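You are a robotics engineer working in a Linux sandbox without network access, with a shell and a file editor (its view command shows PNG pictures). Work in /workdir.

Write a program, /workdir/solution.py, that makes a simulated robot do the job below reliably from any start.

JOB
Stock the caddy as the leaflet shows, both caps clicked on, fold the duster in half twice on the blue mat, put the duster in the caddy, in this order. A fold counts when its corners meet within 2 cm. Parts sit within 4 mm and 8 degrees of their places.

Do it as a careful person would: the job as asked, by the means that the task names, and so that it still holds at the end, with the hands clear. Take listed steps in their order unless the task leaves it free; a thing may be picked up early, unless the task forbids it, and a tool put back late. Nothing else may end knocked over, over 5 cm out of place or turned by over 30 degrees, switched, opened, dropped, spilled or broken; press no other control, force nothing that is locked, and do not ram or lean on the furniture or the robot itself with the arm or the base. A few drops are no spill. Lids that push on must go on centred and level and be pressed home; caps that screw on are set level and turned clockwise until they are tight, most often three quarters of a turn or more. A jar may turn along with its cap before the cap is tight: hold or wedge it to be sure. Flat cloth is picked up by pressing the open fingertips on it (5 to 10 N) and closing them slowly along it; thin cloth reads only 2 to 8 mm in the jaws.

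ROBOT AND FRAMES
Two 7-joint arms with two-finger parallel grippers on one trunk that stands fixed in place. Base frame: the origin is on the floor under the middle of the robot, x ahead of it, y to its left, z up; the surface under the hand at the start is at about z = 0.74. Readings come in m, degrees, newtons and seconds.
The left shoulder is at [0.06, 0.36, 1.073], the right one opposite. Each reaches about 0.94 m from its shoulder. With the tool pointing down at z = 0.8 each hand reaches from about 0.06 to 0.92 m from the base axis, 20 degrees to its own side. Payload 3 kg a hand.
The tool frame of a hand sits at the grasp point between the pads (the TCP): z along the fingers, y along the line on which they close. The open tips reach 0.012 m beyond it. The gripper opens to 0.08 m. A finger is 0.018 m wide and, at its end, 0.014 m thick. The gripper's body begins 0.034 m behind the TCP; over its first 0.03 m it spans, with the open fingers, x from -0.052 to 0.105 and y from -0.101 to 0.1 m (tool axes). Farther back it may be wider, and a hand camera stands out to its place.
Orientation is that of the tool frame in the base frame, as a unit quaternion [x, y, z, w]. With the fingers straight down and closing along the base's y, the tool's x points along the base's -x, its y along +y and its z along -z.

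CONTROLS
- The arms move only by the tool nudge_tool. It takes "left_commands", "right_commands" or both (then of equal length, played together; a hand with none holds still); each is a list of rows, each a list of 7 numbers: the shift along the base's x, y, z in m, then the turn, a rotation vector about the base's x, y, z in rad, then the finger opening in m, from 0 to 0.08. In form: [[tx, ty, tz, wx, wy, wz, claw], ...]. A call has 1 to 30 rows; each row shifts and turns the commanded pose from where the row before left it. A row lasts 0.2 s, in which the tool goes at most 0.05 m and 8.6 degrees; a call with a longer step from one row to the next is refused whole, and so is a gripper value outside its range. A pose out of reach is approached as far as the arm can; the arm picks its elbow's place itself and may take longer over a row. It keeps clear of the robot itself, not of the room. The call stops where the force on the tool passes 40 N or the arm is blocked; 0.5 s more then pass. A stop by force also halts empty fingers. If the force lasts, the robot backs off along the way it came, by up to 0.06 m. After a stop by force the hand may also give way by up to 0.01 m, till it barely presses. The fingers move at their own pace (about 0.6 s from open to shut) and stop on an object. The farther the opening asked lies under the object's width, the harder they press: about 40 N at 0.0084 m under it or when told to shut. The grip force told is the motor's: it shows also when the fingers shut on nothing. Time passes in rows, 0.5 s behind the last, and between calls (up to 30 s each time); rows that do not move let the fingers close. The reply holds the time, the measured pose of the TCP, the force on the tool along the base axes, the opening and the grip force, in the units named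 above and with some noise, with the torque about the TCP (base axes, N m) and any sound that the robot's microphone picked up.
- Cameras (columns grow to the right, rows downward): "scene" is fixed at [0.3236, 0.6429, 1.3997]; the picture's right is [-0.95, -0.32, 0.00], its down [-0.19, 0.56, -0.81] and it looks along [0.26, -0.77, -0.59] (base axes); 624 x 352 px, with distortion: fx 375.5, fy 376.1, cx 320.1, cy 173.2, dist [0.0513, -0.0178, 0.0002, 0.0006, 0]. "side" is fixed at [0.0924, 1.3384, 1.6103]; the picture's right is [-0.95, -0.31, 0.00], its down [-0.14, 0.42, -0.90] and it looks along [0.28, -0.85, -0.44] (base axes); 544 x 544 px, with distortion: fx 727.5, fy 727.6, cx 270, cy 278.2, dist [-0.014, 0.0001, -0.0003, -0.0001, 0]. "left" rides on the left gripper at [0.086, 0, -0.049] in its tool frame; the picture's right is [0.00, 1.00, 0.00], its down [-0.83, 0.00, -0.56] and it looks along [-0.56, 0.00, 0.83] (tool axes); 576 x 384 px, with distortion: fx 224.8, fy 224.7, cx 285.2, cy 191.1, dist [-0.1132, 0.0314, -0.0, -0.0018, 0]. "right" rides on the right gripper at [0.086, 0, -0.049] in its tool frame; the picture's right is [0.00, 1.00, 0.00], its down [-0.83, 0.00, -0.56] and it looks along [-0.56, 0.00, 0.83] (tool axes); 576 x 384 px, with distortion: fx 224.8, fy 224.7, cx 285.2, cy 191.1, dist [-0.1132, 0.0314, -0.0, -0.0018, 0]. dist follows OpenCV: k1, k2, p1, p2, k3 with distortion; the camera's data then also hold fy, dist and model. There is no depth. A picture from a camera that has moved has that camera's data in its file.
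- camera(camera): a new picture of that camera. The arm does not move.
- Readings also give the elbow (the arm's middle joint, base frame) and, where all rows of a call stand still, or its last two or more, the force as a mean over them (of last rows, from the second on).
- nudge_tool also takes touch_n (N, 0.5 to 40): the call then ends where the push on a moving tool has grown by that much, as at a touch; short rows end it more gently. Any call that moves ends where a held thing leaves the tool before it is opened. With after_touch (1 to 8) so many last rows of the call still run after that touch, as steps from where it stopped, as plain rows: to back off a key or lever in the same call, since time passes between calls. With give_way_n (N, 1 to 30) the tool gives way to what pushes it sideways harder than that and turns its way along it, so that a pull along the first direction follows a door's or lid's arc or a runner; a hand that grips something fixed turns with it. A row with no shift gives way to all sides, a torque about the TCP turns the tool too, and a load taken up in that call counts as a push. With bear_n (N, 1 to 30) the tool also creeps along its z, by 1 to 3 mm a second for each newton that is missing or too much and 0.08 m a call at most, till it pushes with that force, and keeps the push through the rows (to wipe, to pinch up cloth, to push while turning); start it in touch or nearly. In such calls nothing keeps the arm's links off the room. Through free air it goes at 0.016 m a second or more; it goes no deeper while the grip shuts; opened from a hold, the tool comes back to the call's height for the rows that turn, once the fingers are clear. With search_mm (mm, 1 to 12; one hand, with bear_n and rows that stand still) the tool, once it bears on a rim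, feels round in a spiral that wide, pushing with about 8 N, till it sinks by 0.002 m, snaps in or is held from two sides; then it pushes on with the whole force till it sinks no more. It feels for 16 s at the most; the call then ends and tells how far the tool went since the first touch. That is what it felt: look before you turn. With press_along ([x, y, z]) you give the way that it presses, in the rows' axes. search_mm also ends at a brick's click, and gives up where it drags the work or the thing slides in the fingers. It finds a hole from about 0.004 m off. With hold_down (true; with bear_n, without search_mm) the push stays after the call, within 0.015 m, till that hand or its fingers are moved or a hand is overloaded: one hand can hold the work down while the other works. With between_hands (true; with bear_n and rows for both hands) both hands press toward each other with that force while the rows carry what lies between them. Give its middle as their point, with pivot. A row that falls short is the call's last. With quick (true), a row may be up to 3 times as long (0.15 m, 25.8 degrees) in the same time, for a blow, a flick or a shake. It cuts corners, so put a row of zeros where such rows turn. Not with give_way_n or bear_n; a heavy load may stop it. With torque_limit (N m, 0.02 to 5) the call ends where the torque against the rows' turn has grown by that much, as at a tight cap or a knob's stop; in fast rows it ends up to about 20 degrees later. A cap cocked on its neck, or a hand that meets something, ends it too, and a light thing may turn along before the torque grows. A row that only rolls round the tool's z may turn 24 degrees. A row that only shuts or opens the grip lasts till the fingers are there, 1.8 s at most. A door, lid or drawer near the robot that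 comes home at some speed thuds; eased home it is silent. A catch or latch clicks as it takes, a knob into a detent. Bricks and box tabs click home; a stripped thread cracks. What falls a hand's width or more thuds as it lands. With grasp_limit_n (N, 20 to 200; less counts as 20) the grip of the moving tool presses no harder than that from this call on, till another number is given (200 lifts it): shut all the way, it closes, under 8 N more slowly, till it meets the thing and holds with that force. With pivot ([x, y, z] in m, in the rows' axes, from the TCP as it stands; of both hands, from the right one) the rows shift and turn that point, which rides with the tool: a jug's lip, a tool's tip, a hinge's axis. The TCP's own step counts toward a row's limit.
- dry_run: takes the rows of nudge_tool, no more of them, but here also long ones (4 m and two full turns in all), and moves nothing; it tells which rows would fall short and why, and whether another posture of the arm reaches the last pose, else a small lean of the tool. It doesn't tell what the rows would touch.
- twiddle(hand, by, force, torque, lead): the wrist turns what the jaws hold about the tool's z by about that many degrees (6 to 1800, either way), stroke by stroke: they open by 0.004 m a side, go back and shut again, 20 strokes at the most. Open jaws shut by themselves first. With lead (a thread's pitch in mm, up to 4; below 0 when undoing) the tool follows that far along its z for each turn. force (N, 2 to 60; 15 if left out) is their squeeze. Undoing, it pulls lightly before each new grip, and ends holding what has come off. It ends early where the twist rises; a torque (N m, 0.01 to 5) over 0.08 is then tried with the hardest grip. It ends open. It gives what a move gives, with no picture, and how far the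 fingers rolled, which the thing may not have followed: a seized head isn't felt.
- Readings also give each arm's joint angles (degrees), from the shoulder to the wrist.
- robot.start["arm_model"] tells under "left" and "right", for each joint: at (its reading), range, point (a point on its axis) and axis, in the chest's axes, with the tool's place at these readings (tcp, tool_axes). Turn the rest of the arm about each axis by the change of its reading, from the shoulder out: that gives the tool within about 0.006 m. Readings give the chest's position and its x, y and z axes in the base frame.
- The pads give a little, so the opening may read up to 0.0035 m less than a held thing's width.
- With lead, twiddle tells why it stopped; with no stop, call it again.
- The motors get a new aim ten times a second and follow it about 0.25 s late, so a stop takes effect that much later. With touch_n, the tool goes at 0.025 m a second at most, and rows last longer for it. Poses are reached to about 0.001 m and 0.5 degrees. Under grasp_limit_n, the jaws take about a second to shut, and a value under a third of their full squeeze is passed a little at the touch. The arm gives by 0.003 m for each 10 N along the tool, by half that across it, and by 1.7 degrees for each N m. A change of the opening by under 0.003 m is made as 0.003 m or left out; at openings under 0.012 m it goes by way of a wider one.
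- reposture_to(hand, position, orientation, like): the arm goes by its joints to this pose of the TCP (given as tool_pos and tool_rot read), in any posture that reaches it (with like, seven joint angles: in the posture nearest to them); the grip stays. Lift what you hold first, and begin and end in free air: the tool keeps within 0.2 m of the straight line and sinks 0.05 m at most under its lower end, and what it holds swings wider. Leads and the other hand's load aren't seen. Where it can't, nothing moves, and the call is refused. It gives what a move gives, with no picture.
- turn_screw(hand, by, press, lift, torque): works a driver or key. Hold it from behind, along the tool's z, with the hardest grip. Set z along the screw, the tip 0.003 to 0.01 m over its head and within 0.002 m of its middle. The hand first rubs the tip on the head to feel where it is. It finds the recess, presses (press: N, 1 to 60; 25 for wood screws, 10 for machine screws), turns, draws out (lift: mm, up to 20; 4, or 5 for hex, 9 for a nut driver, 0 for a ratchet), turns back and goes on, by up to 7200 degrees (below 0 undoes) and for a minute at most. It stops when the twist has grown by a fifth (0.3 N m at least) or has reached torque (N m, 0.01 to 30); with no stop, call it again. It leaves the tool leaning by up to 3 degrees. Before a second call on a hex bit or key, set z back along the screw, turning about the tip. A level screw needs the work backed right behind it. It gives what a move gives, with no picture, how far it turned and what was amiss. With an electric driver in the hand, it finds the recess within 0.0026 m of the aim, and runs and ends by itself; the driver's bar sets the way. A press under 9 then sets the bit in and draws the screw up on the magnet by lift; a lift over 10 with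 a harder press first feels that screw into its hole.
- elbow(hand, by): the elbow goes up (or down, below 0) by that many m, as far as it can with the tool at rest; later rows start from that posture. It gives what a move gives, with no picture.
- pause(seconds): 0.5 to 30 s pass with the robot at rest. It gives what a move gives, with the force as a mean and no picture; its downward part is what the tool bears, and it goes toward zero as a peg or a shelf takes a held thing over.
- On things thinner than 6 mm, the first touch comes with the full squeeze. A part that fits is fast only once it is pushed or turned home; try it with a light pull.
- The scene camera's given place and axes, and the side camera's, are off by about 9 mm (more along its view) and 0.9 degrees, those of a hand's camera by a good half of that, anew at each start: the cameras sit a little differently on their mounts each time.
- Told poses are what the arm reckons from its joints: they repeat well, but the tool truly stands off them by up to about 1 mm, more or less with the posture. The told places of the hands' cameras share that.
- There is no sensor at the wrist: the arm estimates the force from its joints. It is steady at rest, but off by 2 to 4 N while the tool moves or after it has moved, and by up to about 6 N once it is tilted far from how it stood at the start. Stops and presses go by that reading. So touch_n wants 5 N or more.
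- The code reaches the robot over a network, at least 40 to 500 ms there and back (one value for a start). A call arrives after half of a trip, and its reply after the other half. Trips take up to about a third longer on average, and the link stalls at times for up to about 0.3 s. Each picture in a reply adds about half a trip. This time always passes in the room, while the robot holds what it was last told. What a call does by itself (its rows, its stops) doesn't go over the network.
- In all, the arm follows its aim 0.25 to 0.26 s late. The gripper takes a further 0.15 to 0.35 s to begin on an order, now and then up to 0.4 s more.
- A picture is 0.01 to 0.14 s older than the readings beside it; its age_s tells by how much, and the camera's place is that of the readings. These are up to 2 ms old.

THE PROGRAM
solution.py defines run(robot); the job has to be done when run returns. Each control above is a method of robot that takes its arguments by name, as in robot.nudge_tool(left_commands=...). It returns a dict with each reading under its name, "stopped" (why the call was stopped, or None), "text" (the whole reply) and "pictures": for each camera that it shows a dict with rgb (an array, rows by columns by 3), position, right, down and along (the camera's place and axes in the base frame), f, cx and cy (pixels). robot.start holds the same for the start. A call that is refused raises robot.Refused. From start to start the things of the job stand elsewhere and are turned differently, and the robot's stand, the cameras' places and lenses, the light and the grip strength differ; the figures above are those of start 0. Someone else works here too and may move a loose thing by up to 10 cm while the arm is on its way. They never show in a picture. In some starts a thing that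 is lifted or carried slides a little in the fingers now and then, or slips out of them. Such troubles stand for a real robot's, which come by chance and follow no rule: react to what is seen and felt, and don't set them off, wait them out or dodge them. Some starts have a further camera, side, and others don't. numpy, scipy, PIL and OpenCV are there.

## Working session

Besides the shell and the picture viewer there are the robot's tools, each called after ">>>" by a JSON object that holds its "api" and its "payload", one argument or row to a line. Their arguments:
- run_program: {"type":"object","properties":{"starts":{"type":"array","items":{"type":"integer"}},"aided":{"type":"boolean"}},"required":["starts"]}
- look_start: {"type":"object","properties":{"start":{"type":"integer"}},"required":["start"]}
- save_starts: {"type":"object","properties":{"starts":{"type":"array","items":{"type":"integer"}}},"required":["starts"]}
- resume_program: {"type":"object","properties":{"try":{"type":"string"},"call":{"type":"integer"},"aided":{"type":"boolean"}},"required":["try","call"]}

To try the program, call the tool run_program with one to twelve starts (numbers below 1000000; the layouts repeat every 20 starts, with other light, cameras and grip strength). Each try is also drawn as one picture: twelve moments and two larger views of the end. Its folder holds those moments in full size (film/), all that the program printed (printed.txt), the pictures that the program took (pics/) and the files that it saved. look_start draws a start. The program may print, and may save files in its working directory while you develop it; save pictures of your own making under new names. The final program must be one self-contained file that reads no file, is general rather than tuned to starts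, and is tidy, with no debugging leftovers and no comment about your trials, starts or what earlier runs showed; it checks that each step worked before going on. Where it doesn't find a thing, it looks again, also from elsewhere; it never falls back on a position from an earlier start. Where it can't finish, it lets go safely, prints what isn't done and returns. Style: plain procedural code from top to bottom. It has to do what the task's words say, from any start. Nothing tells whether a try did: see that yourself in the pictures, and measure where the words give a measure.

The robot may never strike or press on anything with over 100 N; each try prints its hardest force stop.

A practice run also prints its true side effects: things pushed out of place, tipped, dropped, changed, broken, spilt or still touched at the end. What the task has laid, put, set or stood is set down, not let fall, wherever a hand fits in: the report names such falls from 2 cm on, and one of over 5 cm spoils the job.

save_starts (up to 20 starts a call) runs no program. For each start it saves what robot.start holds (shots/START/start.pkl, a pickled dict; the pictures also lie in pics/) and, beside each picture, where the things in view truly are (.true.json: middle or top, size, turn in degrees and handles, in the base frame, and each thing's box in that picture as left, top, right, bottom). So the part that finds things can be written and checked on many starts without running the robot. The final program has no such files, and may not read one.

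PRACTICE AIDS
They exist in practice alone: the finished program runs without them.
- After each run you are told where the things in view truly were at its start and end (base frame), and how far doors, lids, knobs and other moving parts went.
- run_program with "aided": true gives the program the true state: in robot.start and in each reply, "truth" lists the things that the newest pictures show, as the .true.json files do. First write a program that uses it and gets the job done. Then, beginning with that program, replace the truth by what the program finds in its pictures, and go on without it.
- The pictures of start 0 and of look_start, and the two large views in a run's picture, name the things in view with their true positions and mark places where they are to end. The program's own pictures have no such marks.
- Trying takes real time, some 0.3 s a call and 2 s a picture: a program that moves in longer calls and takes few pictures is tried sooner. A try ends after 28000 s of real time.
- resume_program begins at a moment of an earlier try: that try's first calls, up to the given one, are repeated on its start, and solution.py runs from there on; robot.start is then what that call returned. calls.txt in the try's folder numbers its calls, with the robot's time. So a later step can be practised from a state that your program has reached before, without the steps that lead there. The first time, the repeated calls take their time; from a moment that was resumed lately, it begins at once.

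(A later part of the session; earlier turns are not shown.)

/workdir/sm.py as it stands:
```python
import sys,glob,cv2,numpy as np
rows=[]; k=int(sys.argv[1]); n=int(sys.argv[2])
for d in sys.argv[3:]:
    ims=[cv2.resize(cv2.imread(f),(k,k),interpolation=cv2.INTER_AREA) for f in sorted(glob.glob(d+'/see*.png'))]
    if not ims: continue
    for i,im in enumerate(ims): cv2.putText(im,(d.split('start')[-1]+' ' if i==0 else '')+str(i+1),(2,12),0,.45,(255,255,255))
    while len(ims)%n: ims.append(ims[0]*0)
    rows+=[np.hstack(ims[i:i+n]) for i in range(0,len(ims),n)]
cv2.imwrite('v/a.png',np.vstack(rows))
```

>>> {"api": "run_program", "payload": {
  "starts": [25,38,51,90,24,41,56,57],
  "aided": true
}}

```text
start 25: the program ran to its end; ended at 940 s after 376 calls; force stops 0; side effects: none; picture: runs/057_start25/film.png
truly, at the start (base frame, m): screen spray middle [0.819, -0.482, 0.788], turned -98.0 degrees; swab tube middle [0.695, -0.198, 0.775], turned 139.0 degrees; dusting brush middle [0.663, -0.335, 0.777], turned 90.0 degrees; key cleaner middle [0.749, -0.282, 0.78], turned -85.0 degrees; spray cap middle [0.652, -0.29, 0.753], turned -135.0 degrees; tube cap middle [0.475, -0.269, 0.748], turned -12.0 degrees; duster middle [0.547, -0.052, 0.767], its own corners [[0.5, -0.048, 0.742], [0.496, -0.127, 0.741], [0.484, -0.119, 0.741], [0.578, 0.054, 0.741]], 18% lying open; blue mat top [0.747, -0.207, 0.74], turned -90.0 degrees; caddy top [0.561, -0.468, 0.744], turned -89.0 degrees; keyboard middle [0.29, -0.758, 1.044], turned -180.0 degrees; caddy leaflet middle [0.876, -0.169, 0.873], turned -90.0 degrees; postal box lid flap middle [0.602, 0.25, 0.741], turned to 0.0 degrees (shut 90.0, open 0.0); caddy middle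 [0.593, -0.468, 0.752], turned -89.0 degrees
truly, at the end (base frame, m): screen spray middle [0.686, -0.401, 0.792], turned -101.0 degrees; swab tube middle [0.684, -0.452, 0.779], turned 137.0 degrees; dusting brush middle [0.686, -0.499, 0.781], turned -22.0 degrees; key cleaner middle [0.686, -0.54, 0.784], turned -2.0 degrees; spray cap middle [0.686, -0.401, 0.831], turned -140.0 degrees; tube cap middle [0.684, -0.452, 0.815], turned -3.0 degrees; duster middle [0.562, -0.458, 0.749], its own corners [[0.499, -0.432, 0.766], [0.501, -0.387, 0.749], [0.498, -0.395, 0.746], [0.501, -0.395, 0.745]], 25% lying open; blue mat top [0.747, -0.207, 0.74], turned -90.0 degrees; caddy top [0.561, -0.469, 0.744], turned -90.0 degrees; caddy middle [0.593, -0.469, 0.752], turned -90.0 degrees; postal box right lid wing middle [0.49, 0.344, 0.741], turned to 0.0 degrees (shut 90.0, open 0.0); postal box right back ear middle [0.48, 0.45, 0.741], turned to 0.0 degrees (shut 90.0, open 0.0); postal box lid middle [0.602, 0.347, 0.741], turned to 0.0 degrees (shut 90.0, open 0.0); postal box back wall middle [0.602, 0.449, 0.741], turned to -0.0 degrees (shut 90.0, open 0.0); postal box right side middle [0.48, 0.557, 0.741], turned to 0.0 degrees (shut 90.0, open 0.0); postal box lid flap middle [0.602, 0.25, 0.741], turned to 0.0 degrees (shut 90.0, open 0.0)
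truly, parts that move: postal box lid flap turns from 90 (shut) to 0 (open) degrees: 0 at the start, 0 to 0 on the way, 0 at the end; postal box right lid wing turns from 90 (shut) to 0 (open) degrees: 0 at the start, 0 to 0 on the way, 0 at the end; postal box right back ear turns from 90 (shut) to 0 (open) degrees: 0 at the start, 0 to 0 on the way, 0 at the end; postal box lid turns from 90 (shut) to 0 (open) degrees: 0 at the start, 0 to 0 on the way, 0 at the end; postal box back wall turns from 90 (shut) to 0 (open) degrees: -0 at the start, -0 to -0 on the way, -0 at the end; postal box right side turns from 90 (shut) to 0 (open) degrees: 0 at the start, 0 to 0 on the way, 0 at the end; postal box left lid wing turns from 90 (shut) to 0 (open) degrees: 0 at the start, 0 to 0 on the way, 0 at the end; postal box left back ear turns from 90 (shut) to 0 (open) degrees: 0 at the start, 0 to 0 on the way, 0 at the end

start 38: the program ran to its end; ended at 580 s after 231 calls; force stops 0; side effects: none; picture: runs/057_start38/film.png
truly, at the start (base frame, m): screen spray middle [0.743, -0.264, 0.788], turned -170.0 degrees; swab tube middle [0.763, -0.448, 0.775], turned -108.0 degrees; dusting brush middle [0.591, -0.168, 0.777], turned -122.0 degrees; key cleaner middle [0.696, -0.283, 0.78], turned -97.0 degrees; spray cap middle [0.721, -0.21, 0.753], turned 160.0 degrees; tube cap middle [0.647, -0.293, 0.748], turned 89.0 degrees; duster middle [0.587, -0.079, 0.761], its own corners [[0.547, -0.099, 0.741], [0.617, -0.145, 0.741], [0.564, -0.131, 0.805], [0.614, 0.044, 0.742]], 21% lying open; blue mat top [0.697, -0.207, 0.74], turned -90.0 degrees; caddy top [0.506, -0.36, 0.744], turned 178.0 degrees; caddy middle [0.505, -0.392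, 0.752], turned 178.0 degrees; postal box lid flap middle [0.552, 0.25, 0.741], turned to 0.0 degrees (shut 90.0, open 0.0); keyboard middle [0.24, -0.758, 1.044], turned -180.0 degrees; caddy leaflet middle [0.89, -0.178, 0.873], turned -90.0 degrees; postal box left lid wing middle [0.664, 0.344, 0.741], turned to 0.0 degrees (shut 90.0, open 0.0)
truly, at the end (base frame, m): screen spray middle [0.568, -0.486, 0.792], turned -170.0 degrees; swab tube middle [0.517, -0.485, 0.779], turned -109.0 degrees; dusting brush middle [0.471, -0.483, 0.781], turned -62.0 degrees; key cleaner middle [0.43, -0.481, 0.784], turned -63.0 degrees; spray cap middle [0.568, -0.486, 0.831], turned 164.0 degrees; tube cap middle [0.517, -0.485, 0.815], turned 45.0 degrees; duster middle [0.496, -0.357, 0.749], its own corners [[0.565, -0.299, 0.747], [0.574, -0.304, 0.752], [0.561, -0.299, 0.75], [0.566, -0.299, 0.745]], 26% lying open; blue mat top [0.697, -0.207, 0.74], turned -90.0 degrees; caddy top [0.506, -0.36, 0.744], turned 178.0 degrees; caddy middle [0.505, -0.392, 0.752], turned 178.0 degrees; postal box right lid wing middle [0.44, 0.344, 0.741], turned to 0.0 degrees (shut 90.0, open 0.0); postal box right back ear middle [0.43, 0.45, 0.741], turned to 0.0 degrees (shut 90.0, open 0.0); postal box lid middle [0.552, 0.347, 0.741], turned to 0.0 degrees (shut 90.0, open 0.0); postal box back wall middle [0.552, 0.449, 0.741], turned to -0.0 degrees (shut 90.0, open 0.0); postal box lid flap middle [0.552, 0.25, 0.741], turned to 0.0 degrees (shut 90.0, open 0.0); postal box right side middle [0.43, 0.557, 0.741], turned to 0.0 degrees (shut 90.0, open 0.0)
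truly, parts that move: postal box lid flap turns from 90 (shut) to 0 (open) degrees: 0 at the start, 0 to 0 on the way, 0 at the end; postal box left lid wing turns from 90 (shut) to 0 (open) degrees: 0 at the start, 0 to 0 on the way, 0 at the end; postal box right lid wing turns from 90 (shut) to 0 (open) degrees: 0 at the start, 0 to 0 on the way, 0 at the end; postal box right back ear turns from 90 (shut) to 0 (open) degrees: 0 at the start, 0 to 0 on the way, 0 at the end; postal box lid turns from 90 (shut) to 0 (open) degrees: 0 at the start, 0 to 0 on the way, 0 at the end; postal box back wall turns from 90 (shut) to 0 (open) degrees: -0 at the start, -0 to -0 on the way, -0 at the end; postal box right side turns from 90 (shut) to 0 (open) degrees: 0 at the start, 0 to 0 on the way, 0 at the end; tool box lid turns from 0 (shut) to 105 (open) degrees: -0 at the start, -0 to -0 on the way, -0 at the end

start 51: the program ran to its end; ended at 529 s after 245 calls; force stops 3, the hardest at 40 N; side effects: none; picture: runs/057_start51/film.png
truly, at the start (base frame, m): screen spray middle [0.737, -0.382, 0.788], turned 149.0 degrees; swab tube middle [0.5, -0.222, 0.775], turned 146.0 degrees; dusting brush middle [0.561, -0.242, 0.777], turned -60.0 degrees; key cleaner middle [0.438, -0.23, 0.78], turned -52.0 degrees; spray cap middle [0.357, -0.205, 0.753], turned 171.0 degrees; tube cap middle [0.45, -0.145, 0.748], turned 136.0 degrees; duster middle [0.385, -0.012, 0.762], its own corners [[0.339, -0.019, 0.741], [0.392, -0.098, 0.741], [0.33, -0.057, 0.783], [0.477, 0.069, 0.743]], 19% lying open; blue mat top [0.547, -0.157, 0.74], turned -90.0 degrees; caddy top [0.342, -0.386, 0.744], turned -90.0 degrees; caddy middle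 [0.374, -0.386, 0.752], turned -90.0 degrees; caddy leaflet middle [0.746, -0.123, 0.873], turned -90.0 degrees; keyboard middle [0.09, -0.708, 1.044], turned -180.0 degrees
truly, at the end (base frame, m): screen spray middle [0.467, -0.32, 0.792], turned 147.0 degrees; swab tube middle [0.467, -0.37, 0.779], turned 156.0 degrees; dusting brush middle [0.467, -0.417, 0.781], turned -180.0 degrees; key cleaner middle [0.467, -0.457, 0.784], turned -69.0 degrees; spray cap middle [0.467, -0.32, 0.831], turned 169.0 degrees; tube cap middle [0.467, -0.37, 0.815], turned 96.0 degrees; duster middle [0.329, -0.389, 0.75], its own corners [[0.261, -0.331, 0.748], [0.262, -0.342, 0.757], [0.257, -0.33, 0.759], [0.258, -0.333, 0.753]], 25% lying open; blue mat top [0.547, -0.157, 0.74], turned -90.0 degrees; caddy top [0.342, -0.385, 0.744], turned -90.0 degrees; caddy middle [0.374, -0.385, 0.752], turned -90.0 degrees; postal box lid middle [0.402, 0.397, 0.741], turned to 0.0 degrees (shut 90.0, open 0.0); postal box left lid wing middle [0.514, 0.394, 0.741], turned to 0.0 degrees (shut 90.0, open 0.0); postal box back wall middle [0.402, 0.499, 0.741], turned to -0.0 degrees (shut 90.0, open 0.0); postal box left back ear middle [0.524, 0.5, 0.741], turned to 0.0 degrees (shut 90.0, open 0.0); postal box lid flap middle [0.402, 0.3, 0.741], turned to 0.0 degrees (shut 90.0, open 0.0); postal box right lid wing middle [0.29, 0.394, 0.741], turned to 0.0 degrees (shut 90.0, open 0.0)
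truly, parts that move: postal box lid flap turns from 90 (shut) to 0 (open) degrees: 0 at the start, 0 to 0 on the way, 0 at the end; postal box lid turns from 90 (shut) to 0 (open) degrees: 0 at the start, 0 to 0 on the way, 0 at the end; postal box left lid wing turns from 90 (shut) to 0 (open) degrees: 0 at the start, 0 to 0 on the way, 0 at the end; postal box right lid wing turns from 90 (shut) to 0 (open) degrees: 0 at the start, 0 to 0 on the way, 0 at the end; postal box back wall turns from 90 (shut) to 0 (open) degrees: -0 at the start, -0 to -0 on the way, -0 at the end; postal box left back ear turns from 90 (shut) to 0 (open) degrees: 0 at the start, 0 to 0 on the way, 0 at the end; postal box right back ear turns from 90 (shut) to 0 (open) degrees: 0 at the start, 0 to 0 on the way, 0 at the end

start 90: the program ran to its end; ended at 467 s after 211 calls; force stops 0; side effects: none; picture: runs/057_start90/film.png
truly, at the start (base frame, m): screen spray middle [0.81, -0.245, 0.788], turned 131.0 degrees; swab tube middle [0.861, -0.35, 0.775], turned -166.0 degrees; dusting brush middle [0.53, -0.099, 0.777], turned -66.0 degrees; key cleaner middle [0.77, -0.356, 0.78], turned -123.0 degrees; spray cap middle [0.778, -0.185, 0.753], turned -50.0 degrees; tube cap middle [0.596, -0.171, 0.748], turned 161.0 degrees; duster middle [0.604, -0.04, 0.76], its own corners [[0.568, -0.051, 0.741], [0.624, -0.114, 0.741], [0.566, -0.116, 0.792], [0.665, 0.08, 0.742]], 25% lying open; blue mat top [0.797, -0.158, 0.74], turned -90.0 degrees; caddy top [0.632, -0.313, 0.744], turned 173.0 degrees; caddy middle [0.628, -0.345, 0.752], turned 173.0 degrees; postal box lid flap middle [0.652, 0.3, 0.741], turned to 0.0 degrees (shut 90.0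, open 0.0); postal box lid middle [0.652, 0.397, 0.741], turned to 0.0 degrees (shut 90.0, open 0.0); postal box right lid wing middle [0.54, 0.394, 0.741], turned to 0.0 degrees (shut 90.0, open 0.0); postal box left lid wing middle [0.764, 0.394, 0.741], turned to 0.0 degrees (shut 90.0, open 0.0); keyboard middle [0.34, -0.708, 1.044], turned 180.0 degrees; caddy leaflet middle [0.965, -0.081, 0.873], turned -90.0 degrees
truly, at the end (base frame, m): screen spray middle [0.684, -0.445, 0.792], turned 122.0 degrees; swab tube middle [0.634, -0.438, 0.779], turned 156.0 degrees; dusting brush middle [0.587, -0.432, 0.781], turned -58.0 degrees; key cleaner middle [0.546, -0.428, 0.784], turned -124.0 degrees; spray cap middle [0.684, -0.445, 0.831], turned -48.0 degrees; tube cap middle [0.634, -0.438, 0.815], turned 29.0 degrees; duster middle [0.626, -0.318, 0.748], its own corners [[0.706, -0.27, 0.746], [0.707, -0.271, 0.745], [0.696, -0.266, 0.758], [0.712, -0.275, 0.75]], 26% lying open; blue mat top [0.797, -0.158, 0.74], turned -90.0 degrees; caddy top [0.632, -0.313, 0.744], turned 173.0 degrees; caddy middle [0.629, -0.345, 0.752], turned 173.0 degrees; postal box right lid wing middle [0.54, 0.394, 0.741], turned to 0.0 degrees (shut 90.0, open 0.0); postal box right back ear middle [0.53, 0.5, 0.741], turned to 0.0 degrees (shut 90.0, open 0.0); postal box right side middle [0.53, 0.607, 0.741], turned to 0.0 degrees (shut 90.0, open 0.0); postal box lid middle [0.652, 0.397, 0.741], turned to 0.0 degrees (shut 90.0, open 0.0); postal box back wall middle [0.652, 0.499, 0.741], turned to -0.0 degrees (shut 90.0, open 0.0); postal box lid flap middle [0.652, 0.3, 0.741], turned to 0.0 degrees (shut 90.0, open 0.0)
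truly, parts that move: postal box lid flap turns from 90 (shut) to 0 (open) degrees: 0 at the start, 0 to 0 on the way, 0 at the end; postal box lid turns from 90 (shut) to 0 (open) degrees: 0 at the start, 0 to 0 on the way, 0 at the end; postal box right lid wing turns from 90 (shut) to 0 (open) degrees: 0 at the start, 0 to 0 on the way, 0 at the end; postal box left lid wing turns from 90 (shut) to 0 (open) degrees: 0 at the start, 0 to 0 on the way, 0 at the end; postal box right back ear turns from 90 (shut) to 0 (open) degrees: 0 at the start, 0 to 0 on the way, 0 at the end; tool box lid turns from 0 (shut) to 105 (open) degrees: -0 at the start, -0 to -0 on the way, -0 at the end; postal box right side turns from 90 (shut) to 0 (open) degrees: 0 at the start, 0 to 0 on the way, 0 at the end; postal box back wall turns from 90 (shut) to 0 (open) degrees: -0 at the start, -0 to -0 on the way, -0 at the end

start 24: the program ran to its end; ended at 545 s after 227 calls; force stops 4, the hardest at 40 N; side effects: none; picture: runs/057_start24/film.png
truly, at the start (base frame, m): screen spray middle [0.437, -0.24, 0.788], turned 23.0 degrees; swab tube middle [0.598, -0.274, 0.775], turned 95.0 degrees; dusting brush middle [0.524, -0.213, 0.777], turned 43.0 degrees; key cleaner middle [0.531, -0.341, 0.78], turned -100.0 degrees; spray cap middle [0.22, -0.231, 0.753], turned -96.0 degrees; tube cap middle [0.243, -0.134, 0.748], turned 131.0 degrees; duster middle [0.455, 0.002, 0.76], its own corners [[0.42, -0.008, 0.741], [0.476, -0.066, 0.741], [0.437, -0.082, 0.772], [0.509, 0.114, 0.742]], 24% lying open; blue mat top [0.547, -0.157, 0.74], turned -90.0 degrees; caddy top [0.342, -0.386, 0.744], turned -90.0 degrees; caddy middle [0.374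, -0.386, 0.752], turned -90.0 degrees; caddy leaflet middle [0.755, -0.204, 0.873], turned -96.0 degrees
truly, at the end (base frame, m): screen spray middle [0.466, -0.318, 0.792], turned -16.0 degrees; swab tube middle [0.467, -0.37, 0.779], turned 130.0 degrees; dusting brush middle [0.466, -0.416, 0.781], turned -170.0 degrees; key cleaner middle [0.467, -0.457, 0.784], turned 177.0 degrees; spray cap middle [0.466, -0.318, 0.831], turned -93.0 degrees; tube cap middle [0.467, -0.37, 0.815], turned -9.0 degrees; duster middle [0.336, -0.383, 0.749], its own corners [[0.265, -0.32, 0.752], [0.268, -0.317, 0.753], [0.267, -0.329, 0.755], [0.265, -0.326, 0.745]], 26% lying open; blue mat top [0.547, -0.157, 0.74], turned -90.0 degrees; caddy top [0.342, -0.385, 0.744], turned -90.0 degrees; caddy middle [0.374, -0.385, 0.752], turned -90.0 degrees; postal box lid middle [0.402, 0.397, 0.741], turned to 0.0 degrees (shut 90.0, open 0.0); postal box left lid wing middle [0.514, 0.394, 0.741], turned to 0.0 degrees (shut 90.0, open 0.0); postal box back wall middle [0.402, 0.499, 0.741], turned to -0.0 degrees (shut 90.0, open 0.0); postal box left back ear middle [0.524, 0.5, 0.741], turned to 0.0 degrees (shut 90.0, open 0.0); postal box lid flap middle [0.402, 0.3, 0.741], turned to 0.0 degrees (shut 90.0, open 0.0); postal box right lid wing middle [0.29, 0.394, 0.741], turned to 0.0 degrees (shut 90.0, open 0.0)
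truly, parts that move: postal box lid flap turns from 90 (shut) to 0 (open) degrees: 0 at the start, 0 to 0 on the way, 0 at the end; postal box lid turns from 90 (shut) to 0 (open) degrees: 0 at the start, 0 to 0 on the way, 0 at the end; postal box left lid wing turns from 90 (shut) to 0 (open) degrees: 0 at the start, 0 to 0 on the way, 0 at the end; postal box right lid wing turns from 90 (shut) to 0 (open) degrees: 0 at the start, 0 to 0 on the way, 0 at the end; postal box back wall turns from 90 (shut) to 0 (open) degrees: -0 at the start, -0 to -0 on the way, -0 at the end; postal box left back ear turns from 90 (shut) to 0 (open) degrees: 0 at the start, 0 to 0 on the way, 0 at the end; postal box right back ear turns from 90 (shut) to 0 (open) degrees: 0 at the start, 0 to 0 on the way, 0 at the end

start 41: the program ran to its end; ended at 522 s after 230 calls; force stops 0; side effects: none; picture: runs/057_start41/film.png
truly, at the start (base frame, m): screen spray middle [0.753, -0.2, 0.788], turned -52.0 degrees; swab tube middle [0.622, -0.233, 0.775], turned 135.0 degrees; dusting brush middle [0.793, -0.371, 0.777], turned 138.0 degrees; key cleaner middle [0.768, -0.295, 0.78], turned -116.0 degrees; spray cap middle [0.69, -0.203, 0.753], turned 39.0 degrees; tube cap middle [0.583, -0.135, 0.748], turned 86.0 degrees; duster middle [0.605, 0.035, 0.766], its own corners [[0.566, 0.007, 0.741], [0.628, -0.037, 0.741], [0.588, -0.048, 0.756], [0.628, 0.112, 0.741]], 17% lying open; blue mat top [0.747, -0.157, 0.74], turned -90.0 degrees; caddy top [0.542, -0.386, 0.744], turned -90.0 degrees; caddy middle [0.574, -0.386, 0.752], turned -90.0 degrees; keyboard middle [0.29, -0.708, 1.044], turned -180.0 degrees
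truly, at the end (base frame, m): screen spray middle [0.667, -0.319, 0.792], turned -47.0 degrees; swab tube middle [0.667, -0.37, 0.779], turned 137.0 degrees; dusting brush middle [0.667, -0.416, 0.781], turned 158.0 degrees; key cleaner middle [0.667, -0.456, 0.784], turned -108.0 degrees; spray cap middle [0.667, -0.319, 0.831], turned 36.0 degrees; tube cap middle [0.667, -0.37, 0.815], turned 90.0 degrees; duster middle [0.544, -0.388, 0.749], its own corners [[0.495, -0.318, 0.746], [0.481, -0.323, 0.745], [0.478, -0.323, 0.757], [0.479, -0.316, 0.75]], 26% lying open; blue mat top [0.747, -0.157, 0.74], turned -90.0 degrees; caddy top [0.542, -0.385, 0.744], turned -90.0 degrees; caddy middle [0.574, -0.385, 0.752], turned -90.0 degrees; postal box right lid wing middle [0.49, 0.394, 0.741], turned to 0.0 degrees (shut 90.0, open 0.0); postal box right back ear middle [0.48, 0.5, 0.741], turned to 0.0 degrees (shut 90.0, open 0.0); postal box lid middle [0.602, 0.397, 0.741], turned to 0.0 degrees (shut 90.0, open 0.0); postal box back wall middle [0.602, 0.499, 0.741], turned to -0.0 degrees (shut 90.0, open 0.0); postal box right side middle [0.48, 0.607, 0.741], turned to 0.0 degrees (shut 90.0, open 0.0); postal box lid flap middle [0.602, 0.3, 0.741], turned to 0.0 degrees (shut 90.0, open 0.0)
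truly, parts that move: postal box right lid wing turns from 90 (shut) to 0 (open) degrees: 0 at the start, 0 to 0 on the way, 0 at the end; postal box lid flap turns from 90 (shut) to 0 (open) degrees: 0 at the start, 0 to 0 on the way, 0 at the end; postal box right back ear turns from 90 (shut) to 0 (open) degrees: 0 at the start, 0 to 0 on the way, 0 at the end; postal box lid turns from 90 (shut) to 0 (open) degrees: 0 at the start, 0 to 0 on the way, 0 at the end; postal box back wall turns from 90 (shut) to 0 (open) degrees: -0 at the start, -0 to -0 on the way, -0 at the end; postal box right side turns from 90 (shut) to 0 (open) degrees: 0 at the start, 0 to 0 on the way, 0 at the end; postal box left lid wing turns from 90 (shut) to 0 (open) degrees: 0 at the start, 0 to 0 on the way, 0 at the end; postal box left back ear turns from 90 (shut) to 0 (open) degrees: 0 at the start, 0 to 0 on the way, 0 at the end

start 56: the program ran to its end; ended at 543 s after 238 calls; force stops 0; side effects: none; picture: runs/057_start56/film.png
truly, at the start (base frame, m): screen spray middle [0.513, -0.295, 0.788], turned -2.0 degrees; swab tube middle [0.77, -0.458, 0.775], turned 111.0 degrees; dusting brush middle [0.805, -0.362, 0.777], turned 169.0 degrees; key cleaner middle [0.81, -0.315, 0.78], turned -90.0 degrees; spray cap middle [0.63, -0.261, 0.753], turned -147.0 degrees; tube cap middle [0.67, -0.211, 0.748], turned 10.0 degrees; duster middle [0.572, -0.108, 0.765], its own corners [[0.529, -0.119, 0.741], [0.587, -0.197, 0.741], [0.541, -0.183, 0.743], [0.59, -0.017, 0.742]], 17% lying open; blue mat top [0.747, -0.207, 0.74], turned -90.0 degrees; caddy top [0.542, -0.436, 0.744], turned -90.0 degrees; caddy middle [0.574, -0.436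, 0.752], turned -90.0 degrees; keyboard middle [0.29, -0.758, 1.044], turned -180.0 degrees; postal box lid flap middle [0.602, 0.25, 0.741], turned to 0.0 degrees (shut 90.0, open 0.0)
truly, at the end (base frame, m): screen spray middle [0.667, -0.369, 0.792], turned -11.0 degrees; swab tube middle [0.667, -0.42, 0.779], turned 106.0 degrees; dusting brush middle [0.667, -0.466, 0.781], turned -156.0 degrees; key cleaner middle [0.666, -0.507, 0.784], turned -55.0 degrees; spray cap middle [0.667, -0.369, 0.831], turned -151.0 degrees; tube cap middle [0.667, -0.42, 0.815], turned -7.0 degrees; duster middle [0.543, -0.431, 0.75], its own corners [[0.487, -0.358, 0.748], [0.479, -0.384, 0.76], [0.472, -0.363, 0.749], [0.474, -0.37, 0.747]], 26% lying open; blue mat top [0.747, -0.207, 0.74], turned -90.0 degrees; caddy top [0.542, -0.435, 0.744], turned -90.0 degrees; caddy middle [0.574, -0.435, 0.752], turned -90.0 degrees; postal box right lid wing middle [0.49, 0.344, 0.741], turned to 0.0 degrees (shut 90.0, open 0.0); postal box right back ear middle [0.48, 0.45, 0.741], turned to 0.0 degrees (shut 90.0, open 0.0); postal box lid middle [0.602, 0.347, 0.741], turned to 0.0 degrees (shut 90.0, open 0.0); postal box back wall middle [0.602, 0.449, 0.741], turned to -0.0 degrees (shut 90.0, open 0.0); postal box right side middle [0.48, 0.557, 0.741], turned to 0.0 degrees (shut 90.0, open 0.0); postal box lid flap middle [0.602, 0.25, 0.741], turned to 0.0 degrees (shut 90.0, open 0.0)
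truly, parts that move: postal box lid flap turns from 90 (shut) to 0 (open) degrees: 0 at the start, 0 to 0 on the way, 0 at the end; postal box right lid wing turns from 90 (shut) to 0 (open) degrees: 0 at the start, 0 to 0 on the way, 0 at the end; postal box right back ear turns from 90 (shut) to 0 (open) degrees: 0 at the start, 0 to 0 on the way, 0 at the end; postal box lid turns from 90 (shut) to 0 (open) degrees: 0 at the start, 0 to 0 on the way, 0 at the end; postal box back wall turns from 90 (shut) to 0 (open) degrees: -0 at the start, -0 to -0 on the way, -0 at the end; postal box right side turns from 90 (shut) to 0 (open) degrees: 0 at the start, 0 to 0 on the way, 0 at the end; postal box left lid wing turns from 90 (shut) to 0 (open) degrees: 0 at the start, 0 to 0 on the way, 0 at the end; postal box left back ear turns from 90 (shut) to 0 (open) degrees: 0 at the start, 0 to 0 on the way, 0 at the end

start 57: the program ran to its end; ended at 1004 s after 443 calls; force stops 0; side effects: none; picture: runs/057_start57/film.png
truly, at the start (base frame, m): screen spray middle [0.651, -0.17, 0.788], turned -22.0 degrees; swab tube middle [0.757, -0.409, 0.775], turned -101.0 degrees; dusting brush middle [0.788, -0.277, 0.777], turned -20.0 degrees; key cleaner middle [0.656, -0.252, 0.78], turned -58.0 degrees; spray cap middle [0.569, -0.129, 0.753], turned -162.0 degrees; tube cap middle [0.547, -0.082, 0.748], turned 89.0 degrees; duster middle [0.557, 0.035, 0.767], its own corners [[0.522, 0.03, 0.741], [0.553, -0.055, 0.741], [0.498, -0.026, 0.741], [0.591, 0.067, 0.747]], 17% lying open; blue mat top [0.747, -0.157, 0.74], turned -90.0 degrees; caddy top [0.542, -0.386, 0.744], turned -90.0 degrees; caddy middle [0.574, -0.386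, 0.752], turned -90.0 degrees; postal box lid flap middle [0.602, 0.3, 0.741], turned to 0.0 degrees (shut 90.0, open 0.0); keyboard middle [0.29, -0.708, 1.044], turned -180.0 degrees; postal box right lid wing middle [0.49, 0.394, 0.741], turned to 0.0 degrees (shut 90.0, open 0.0)
truly, at the end (base frame, m): screen spray middle [0.667, -0.318, 0.792], turned -21.0 degrees; swab tube middle [0.667, -0.37, 0.779], turned -96.0 degrees; dusting brush middle [0.666, -0.415, 0.781], turned 6.0 degrees; key cleaner middle [0.666, -0.457, 0.784], turned -47.0 degrees; spray cap middle [0.667, -0.318, 0.831], turned -160.0 degrees; tube cap middle [0.667, -0.37, 0.815], turned 84.0 degrees; duster middle [0.546, -0.398, 0.749], its own corners [[0.493, -0.322, 0.745], [0.491, -0.326, 0.751], [0.494, -0.319, 0.749], [0.501, -0.334, 0.76]], 26% lying open; blue mat top [0.747, -0.157, 0.74], turned -90.0 degrees; caddy top [0.542, -0.385, 0.744], turned -90.0 degrees; caddy middle [0.574, -0.385, 0.752], turned -90.0 degrees; postal box right lid wing middle [0.49, 0.394, 0.741], turned to 0.0 degrees (shut 90.0, open 0.0); postal box right back ear middle [0.48, 0.5, 0.741], turned to 0.0 degrees (shut 90.0, open 0.0); postal box lid middle [0.602, 0.397, 0.741], turned to 0.0 degrees (shut 90.0, open 0.0); postal box back wall middle [0.602, 0.499, 0.741], turned to -0.0 degrees (shut 90.0, open 0.0); postal box lid flap middle [0.602, 0.3, 0.741], turned to 0.0 degrees (shut 90.0, open 0.0); postal box middle [0.602, 0.607, 0.741], turned -180.0 degrees
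truly, parts that move: postal box lid flap turns from 90 (shut) to 0 (open) degrees: 0 at the start, 0 to 0 on the way, 0 at the end; postal box right lid wing turns from 90 (shut) to 0 (open) degrees: 0 at the start, 0 to 0 on the way, 0 at the end; postal box right back ear turns from 90 (shut) to 0 (open) degrees: 0 at the start, 0 to 0 on the way, 0 at the end; postal box lid turns from 90 (shut) to 0 (open) degrees: 0 at the start, 0 to 0 on the way, 0 at the end; postal box back wall turns from 90 (shut) to 0 (open) degrees: -0 at the start, -0 to -0 on the way, -0 at the end; postal box left lid wing turns from 90 (shut) to 0 (open) degrees: 0 at the start, 0 to 0 on the way, 0 at the end; postal box right side turns from 90 (shut) to 0 (open) degrees: 0 at the start, 0 to 0 on the way, 0 at the end; postal box left back ear turns from 90 (shut) to 0 (open) degrees: 0 at the start, 0 to 0 on the way, 0 at the end
```

```bash
cd /workdir; python sm.py 130 12 runs/057*; for d in runs/057*; do echo $d; grep -E 'STOP|FOLD|TRAY|FAILED|NOTE' $d/printed.txt | cut -c1-260; done
```

```text
runs/057_start24
STOP 92.5 stopped in row 4 (right hand): it sank and bears again, or is held from two side [([0.4652, -0.3164, 0.8339], [0.2159, -0.3061, 1.3548], [26.4, 15.9, -14.4, 136.8, -14.2, 54.3, -20.3])]
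NOTE 92.5 {'the right tool went since the first touch': [-0.0008, 0.0028, -0.0007], 'heard': 'snap'}
NOTE 144.0 {'heard': 'snap'}
STOP 405.0 stopped in row 2 (right hand): the force on the tool passed its limit at 40 N (t [([0.4413, 0.135, 0.7543], [0.2501, 0.2751, 1.3241], [21.5, 25.1, 6.1, 144.8, -14.8, 10.7, -48.4]), ([0.4414, -0.0966, 0.755], [0.2182, -0.2131, 1.3179], [46.3, 26.8, -
STOP 407.6 stopped in row 1 (right hand): the force on the tool passed its limit at 40 N (t [([0.4412, 0.1349, 0.7543], [0.2501, 0.2752, 1.3238], [21.5, 25.1, 6.1, 144.8, -14.8, 10.7, -48.3]), ([0.4418, -0.0964, 0.7543], [0.218, -0.2129, 1.318], [46.2, 27.0, -
STOP 409.8 stopped in row 1 (left hand): the force on the tool passed its limit at 40 N (th [([0.4413, 0.1352, 0.7541], [0.2508, 0.2749, 1.3242], [21.5, 25.1, 6.1, 144.8, -14.9, 10.7, -48.3]), ([0.4418, -0.0965, 0.754], [0.219, -0.2128, 1.318], [45.8, 27.0, -8
STOP 412.7 stopped in row 2 (left hand): the force on the tool passed its limit at 40 N (th [([0.4411, 0.1351, 0.7547], [0.2499, 0.2759, 1.3249], [21.5, 25.0, 6.1, 144.9, -14.9, 10.7, -48.3]), ([0.442, -0.0967, 0.7543], [0.219, -0.2128, 1.318], [45.8, 26.9, -8
FOLD1 0.006
FOLD2 0.006
TRAY True 0.011 [78. 78.]
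runs/057_start25
NOTE 86.5 {'heard': 'snap'}
NOTE 134.5 {'heard': 'snap'}
STOP 167.6 stopped in row 4 (right hand): it sank and bears again, or is held from two side [([0.6854, -0.4997, 0.7873], [0.3572, -0.4181, 1.1951], [-7.5, 53.8, -13.2, 77.9, 27.1, 76.9, 19.1])]
NOTE 167.6 {'the right tool went since the first touch': [-0.0004, -0.0008, -0.0001]}
STOP 234.8 stopped in row 6 (right hand): the held thing left the tool; the commanded pose  
STOP 305.3 stopped in row 6 (right hand): the held thing left the tool; the commanded pose  
STOP 374.8 stopped in row 6 (right hand): the held thing left the tool; the commanded pose  
STOP 428.4 stopped in row 6 (left hand): the held thing left the tool; the commanded pose i 
STOP 678.3 stopped in row 4 (left hand): the held thing left the tool; the commanded pose i 
FOLD1 0.002
FOLD2 0.011
TRAY True 0.004 [75. 85.]
runs/057_start38
NOTE 94.0 {'heard': 'snap'}
NOTE 144.7 {'heard': 'snap'}
FOLD1 0.003
FOLD2 0.004
TRAY True 0.006 [74. 90.]
runs/057_start41
STOP 46.2 stopped in row 4 (right hand): the held thing left the tool; the commanded pose  
NOTE 101.3 {'heard': 'snap'}
NOTE 147.7 {'heard': 'snap'}
STOP 298.7 stopped in row 6 (left hand): the held thing left the tool; the commanded pose i 
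FOLD1 0.008
FOLD2 0.013
TRAY True 0.009 [75. 77.]
runs/057_start51
NOTE 80.4 {'heard': 'snap'}
NOTE 122.2 {'heard': 'snap'}
STOP 207.7 stopped in row 6 (left hand): the held thing left the tool; the commanded pose i 
STOP 263.8 stopped in row 12 (left hand): the force on the tool passed its limit at 40 N (t [([0.3569, 0.1396, 0.7542], [0.2432, 0.3009, 1.3371], [11.2, 21.7, 15.6, 155.2, -36.1, 6.8, -8.3]), ([0.4069, 0.0081, 0.7573], [0.2051, -0.1838, 1.307], [51.6, 29.7, -3
STOP 390.9 stopped in row 2 (left hand): the force on the tool passed its limit at 40 N (th [([0.4421, 0.1307, 0.7542], [0.2591, 0.289, 1.3221], [15.2, 25.9, 11.1, 143.7, -24.5, 11.9, -41.2]), ([0.4396, -0.0974, 0.7545], [0.2042, -0.1971, 1.316], [53.9, 27.5, 
STOP 399.3 stopped in row 1 (left hand): the force on the tool passed its limit at 40 N (th [([0.4423, 0.1304, 0.7543], [0.2592, 0.289, 1.3218], [15.3, 25.9, 11.1, 143.6, -24.6, 12.1, -41.2]), ([0.4397, -0.0968, 0.7546], [0.2041, -0.196, 1.3161], [54.1, 27.6, 
FOLD1 0.005
FOLD2 0.004
TRAY True 0.008 [90. 83.]
runs/057_start56
NOTE 75.5 {'heard': 'snap'}
NOTE 118.2 {'heard': 'snap'}
STOP 197.1 stopped in row 6 (left hand): the held thing left the tool; the commanded pose i 
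FOLD1 0.013
FOLD2 0.005
TRAY True 0.013 [72. 78.]
runs/057_start57
NOTE 70.5 {'heard': 'snap'}
NOTE 112.7 {'heard': 'snap'}
STOP 184.3 stopped in row 3 (left hand): the held thing left the tool; the commanded pose i 
STOP 242.5 stopped in row 5 (left hand): the held thing left the tool; the commanded pose i 
STOP 355.1 stopped in row 12 (left hand): the held thing left the tool; the commanded pose  
FOLD1 0.017
STOP 491.8 stopped in row 12 (right hand): the held thing left the tool; the commanded pose 
STOP 595.2 stopped in row 12 (right hand): the held thing left the tool; the commanded pose 
FOLD1 0.005
FOLD2 0.011
TRAY True 0.006 [84. 89.]
runs/057_start90
NOTE 80.0 {'heard': 'snap'}
NOTE 127.0 {'heard': 'snap'}
STOP 309.9 stopped in row 12 (right hand): the held thing left the tool; the commanded pose 
FOLD1 0.003
NOTE 406.5 {'right hand out of reach, approached as far as the arm can': 'row 2 (row 2: the arm is stretched; short by 0.008 m and 0.0 degrees)'}
FOLD2 0.009
TRAY True 0.005 [84. 89.]
```

View /workdir/v/a.png

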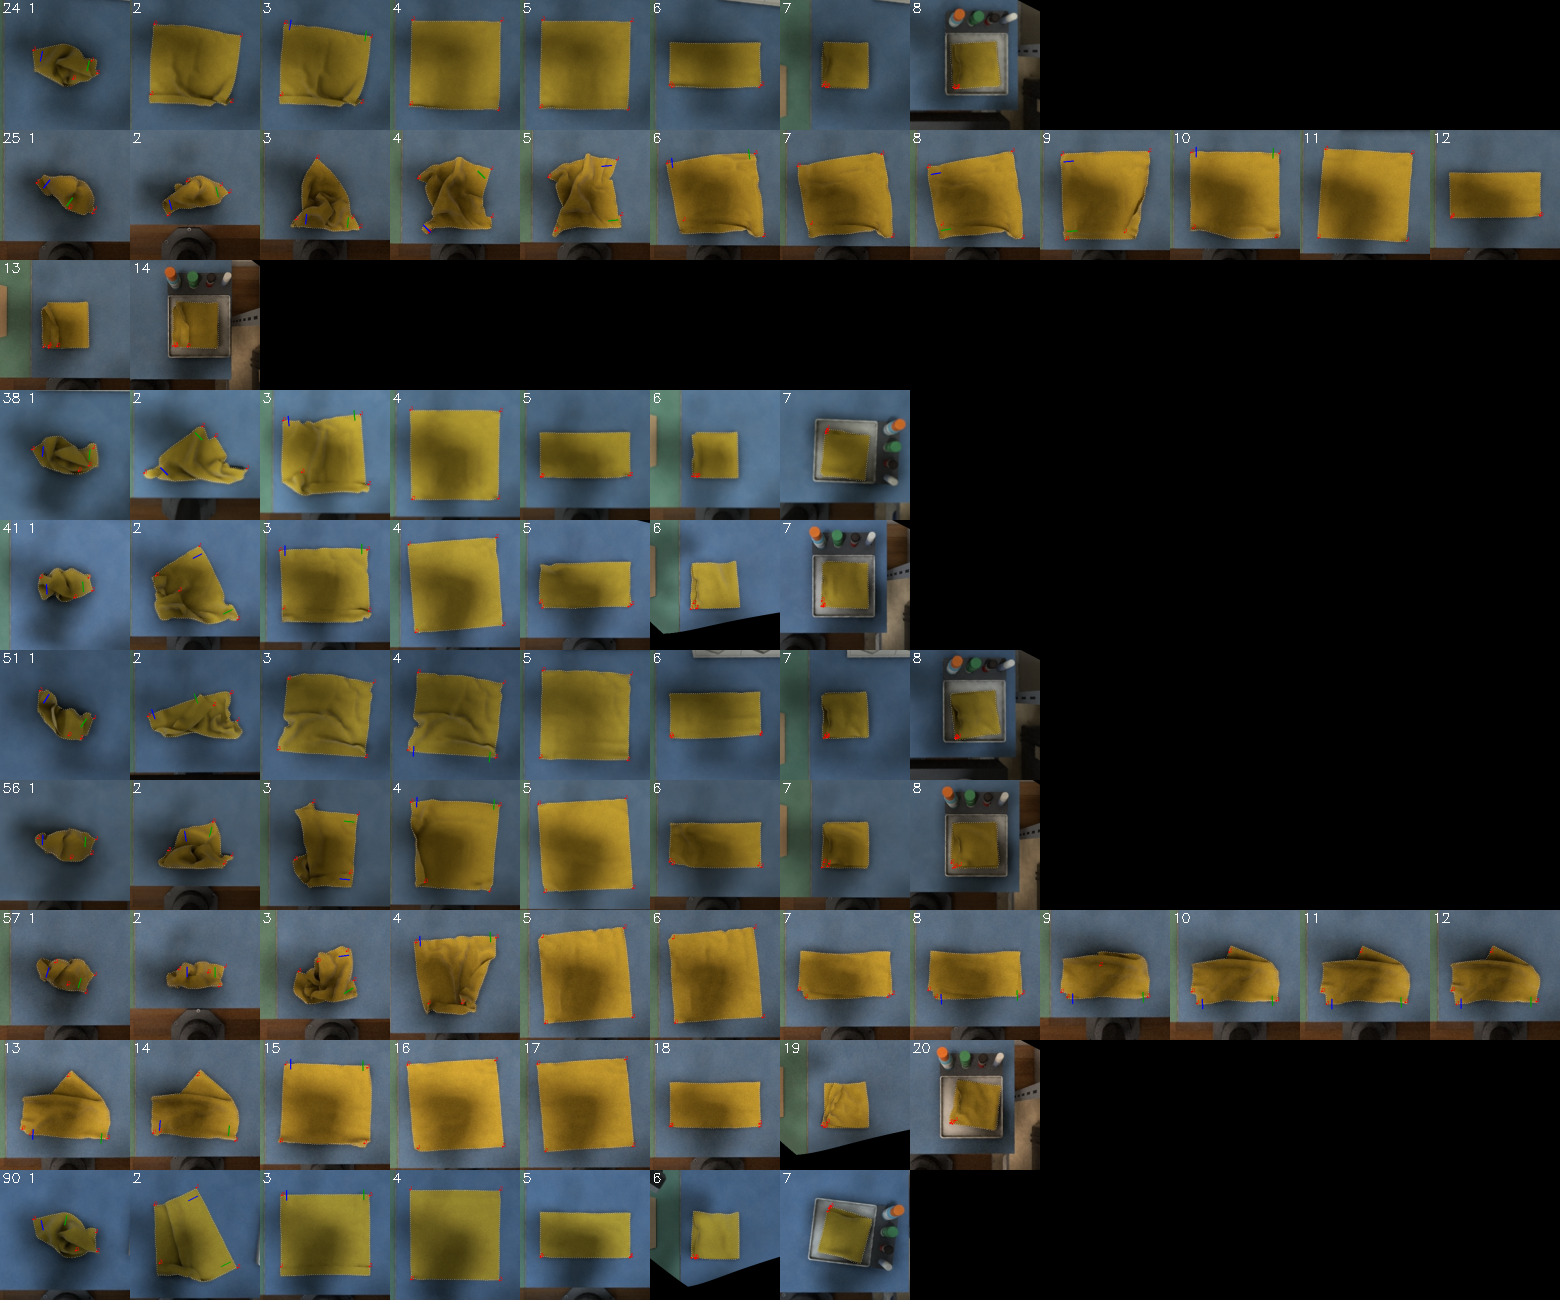

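```bash
cd /workdir && cp -r src src_bak4
cat > fs.py <<'E'
# fs.py prefixes : true corner gaps after fold 1, fold 2 and in the tray
import sys,glob,re,numpy as np
for pre in sys.argv[1:]:
  for d in sorted(glob.glob('runs/'+pre+'*')):
    L=open(d+'/printed.txt').read().split('\n'); out=d[5:].replace('start',''); sees=[]; took=''
    for l in L:
        if l.startswith('SEE'):
            C=np.array([list(map(int,m.split())) for m in re.findall(r'\((-?\d+ -?\d+ -?\d+)\)',l)],float)
            Q=np.array(re.findall(r'-?\d+',l.split('Q')[1])[:8],float).reshape(4,2); sees.append((C,Q,l.split()[1]))
        if l.startswith('  took'): took=re.findall(r"'r': ([\d.]+)",l)
        if l.startswith('FOLD1'):
            C,Q,n=sees[-1]; C0=sees[-2][0]
            if not len(C): continue
            near=np.argsort(C0[:,0])[:2]; far=np.argsort(C0[:,0])[2:]
            BR,BL=near[np.argsort(C0[near,1])]; AR,AL=far[np.argsort(C0[far,1])]
            out+=f"\n  F1 #{n} {l[6:]} z0 {C0[[AL,BL,BR,AR],2].astype(int)} L{(C[BL]-C[AL]).astype(int)} R{(C[BR]-C[AR]).astype(int)}"
        if l.startswith(('FOLD2','TRAY','TIDY')):
            C,Q,n=sees[-1]
            if not len(C): continue
            k=np.argmin(np.linalg.norm(Q-C[:,:2].mean(0),axis=1)); u=Q[k-1]-Q[k]; u/=np.linalg.norm(u); R=np.array([[*u,0],[-u[1],u[0],0],[0,0,1]])
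            D=((C[[BL,BR,AR]]-C[AL])@R.T).round().astype(int); G=C[:,None]-C
            S=np.roll(np.linalg.norm(np.roll(Q,-1,0)-Q,axis=1),3-k).round().astype(int)
            out+=f"\n  {l[:5]} #{n} w{took and took[0]} {' '.join(str(x.tolist()).replace(',','') for x in D)} sides{S} xy {np.linalg.norm(G[...,:2],axis=2).max():.0f} 3d {np.linalg.norm(G,axis=2).max():.0f}"
    print(out)
E
python fs.py 057; grep -A4 -B3 'STOP 405' runs/057_start24/printed.txt | cut -c1-420; awk '$2>395 && $2<420' runs/057_start24/calls.txt | tr '\n' ';'
```

```text
057_24
  F1 #6 0.006 z0 [ 2 13  1  1] L[ 6  6 14] R[-7  8 -1]
  FOLD2 #7 w0.0107 [0 5 8] [3 16 9] [8 12 11] sides[139 138 140 144] xy 16 3d 19
  TRAY  #8 w0.0104 [0 6 7] [3 9 8] [2 -3 10] sides[135 138 140 150] xy 12 3d 12
057_25
  F1 #12 0.002 z0 [10  1 12  1] L[-6  2  1] R[2 2 6]
  FOLD2 #13 w0.0042 [-6 0 1] [-3 17 1] [-2 -26 23] sides[138 142 140 141] xy 43 3d 48
  TRAY  #14 w0.0039 [-3 0 1] [0 8 4] [-1 -37 21] sides[140 137 139 143] xy 45 3d 48
057_38
  F1 #5 0.003 z0 [ 1  2 11  1] L[-2 -3  2] R[1 5 9]
  FOLD2 #6 w0.0129 [0 -3 2] [2 13 6] [0 7 11] sides[138 135 139 140] xy 16 3d 17
  TRAY  #7 w0.0095 [0 -1 2] [3 9 7] [1 -5 5] sides[137 140 138 144] xy 14 3d 14
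057_41
  F1 #5 0.008 z0 [8 3 2 6] L[16  8  1] R[-7  9  5]
  FOLD2 #6 w0.0038 [16 9 1] [-3 17 11] [1 0 21] sides[137 134 140 152] xy 20 3d 26
  TRAY  #7 w0.0049 [14 6 1] [-2 7 5] [-3 0 12] sides[141 135 141 148] xy 18 3d 21
057_51
  F1 #6 0.005 z0 [1 8 1 1] L[-5 -3  6] R[-3  0  0]
  FOLD2 #7 w0.0035 [-5 -3 5] [-6 5 11] [-2 -7 9] sides[136 137 141 139] xy 13 3d 13
  TRAY  #8 w0.0073 [-3 -2 5] [-4 2 11] [0 -11 9] sides[132 137 146 141] xy 13 3d 14
057_56
  F1 #6 0.013 z0 [1 1 1 1] L[-7 -8  2] R[-5 -8  1]
  FOLD2 #7 w0.0032 [-11 -12 0] [-16 5 2] [-3 -16 18] sides[141 136 140 144] xy 25 3d 30
  TRAY  #8 w0.0042 [-13 -12 -1] [-15 -6 1] [-7 -26 12] sides[141 134 141 151] xy 27 3d 30
057_57
  F1 #7 0.017 z0 [1 1 1 2] L[22 23 -8] R[-9 15 -5]
  F1 #18 0.005 z0 [ 5  9  9 12] L[ 1 -5 11] R[-9  0  9]
  FOLD2 #19 w0.0038 [0 -6 10] [5 6 25] [15 -10 28] sides[138 129 135 139] xy 19 3d 33
  TRAY  #20 w0.0068 [-1 -4 6] [1 3 4] [10 -11 15] sides[137 136 135 145] xy 17 3d 21
057_90
  F1 #5 0.003 z0 [1 5 1 1] L[-3  0  2] R[-3  3  3]
  FOLD2 #6 w0.0033 [-1 -2 1] [0 12 2] [2 1 11] sides[136 140 142 149] xy 14 3d 14
  TRAY  #7 w0.0033 [-1 -1 1] [2 6 5] [-1 -12 13] sides[135 139 143 143] xy 18 3d 20
  spread? [-0. -0. -2. -2.] [8. 3. 2. 6.] 0.99
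SEE 5 387.6 0.97 0.754 (315 157 13) (308 -112 1) (580 -123 1) (584 151 2) Q [[310 -113] [580 -121] [580 152] [312 159]] [270. 272. 268. 271.] []
  spread? [-2.  0. -1. -0.] [4. 4. 2. 4.] 0.98
STOP 405.0 stopped in row 2 (right hand): the force on the tool passed its limit at 40 N (t [([0.4413, 0.135, 0.7543], [0.2501, 0.2751, 1.3241], [21.5, 25.1, 6.1, 144.8, -14.8, 10.7, -48.4]), ([0.4414, -0.0966, 0.755], [0.2182, -0.2131, 1.3179], [46.3, 26.8, -8.4, 140.9, 17.9, 13.2, -68.3])]
STOP 407.6 stopped in row 1 (right hand): the force on the tool passed its limit at 40 N (t [([0.4412, 0.1349, 0.7543], [0.2501, 0.2752, 1.3238], [21.5, 25.1, 6.1, 144.8, -14.8, 10.7, -48.3]), ([0.4418, -0.0964, 0.7543], [0.218, -0.2129, 1.318], [46.2, 27.0, -8.4, 140.8, 17.9, 13.1, -68.3])]
STOP 409.8 stopped in row 1 (left hand): the force on the tool passed its limit at 40 N (th [([0.4413, 0.1352, 0.7541], [0.2508, 0.2749, 1.3242], [21.5, 25.1, 6.1, 144.8, -14.9, 10.7, -48.3]), ([0.4418, -0.0965, 0.754], [0.219, -0.2128, 1.318], [45.8, 27.0, -8.1, 140.9, 17.9, 12.8, -68.6])]
STOP 412.7 stopped in row 2 (left hand): the force on the tool passed its limit at 40 N (th [([0.4411, 0.1351, 0.7547], [0.2499, 0.2759, 1.3249], [21.5, 25.0, 6.1, 144.9, -14.9, 10.7, -48.3]), ([0.442, -0.0967, 0.7543], [0.219, -0.2128, 1.318], [45.8, 26.9, -8.1, 140.9, 17.8, 12.9, -68.5])]
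  took 421.4 7 {'l': 0.0023, 'r': 0.0023} [4, 0]
170 397.5 s nudge_tool;171 400.0 s nudge_tool;172 402.3 s nudge_tool;173 403.6 s nudge_tool;174 405.0 s nudge_tool;175 406.7 s nudge_tool;176 407.6 s nudge_tool;177 408.9 s nudge_tool;178 409.8 s nudge_tool;179 411.0 s nudge_tool;180 412.7 s nudge_tool;181 414.0 s nudge_tool;182 419.8 s nudge_tool;
```

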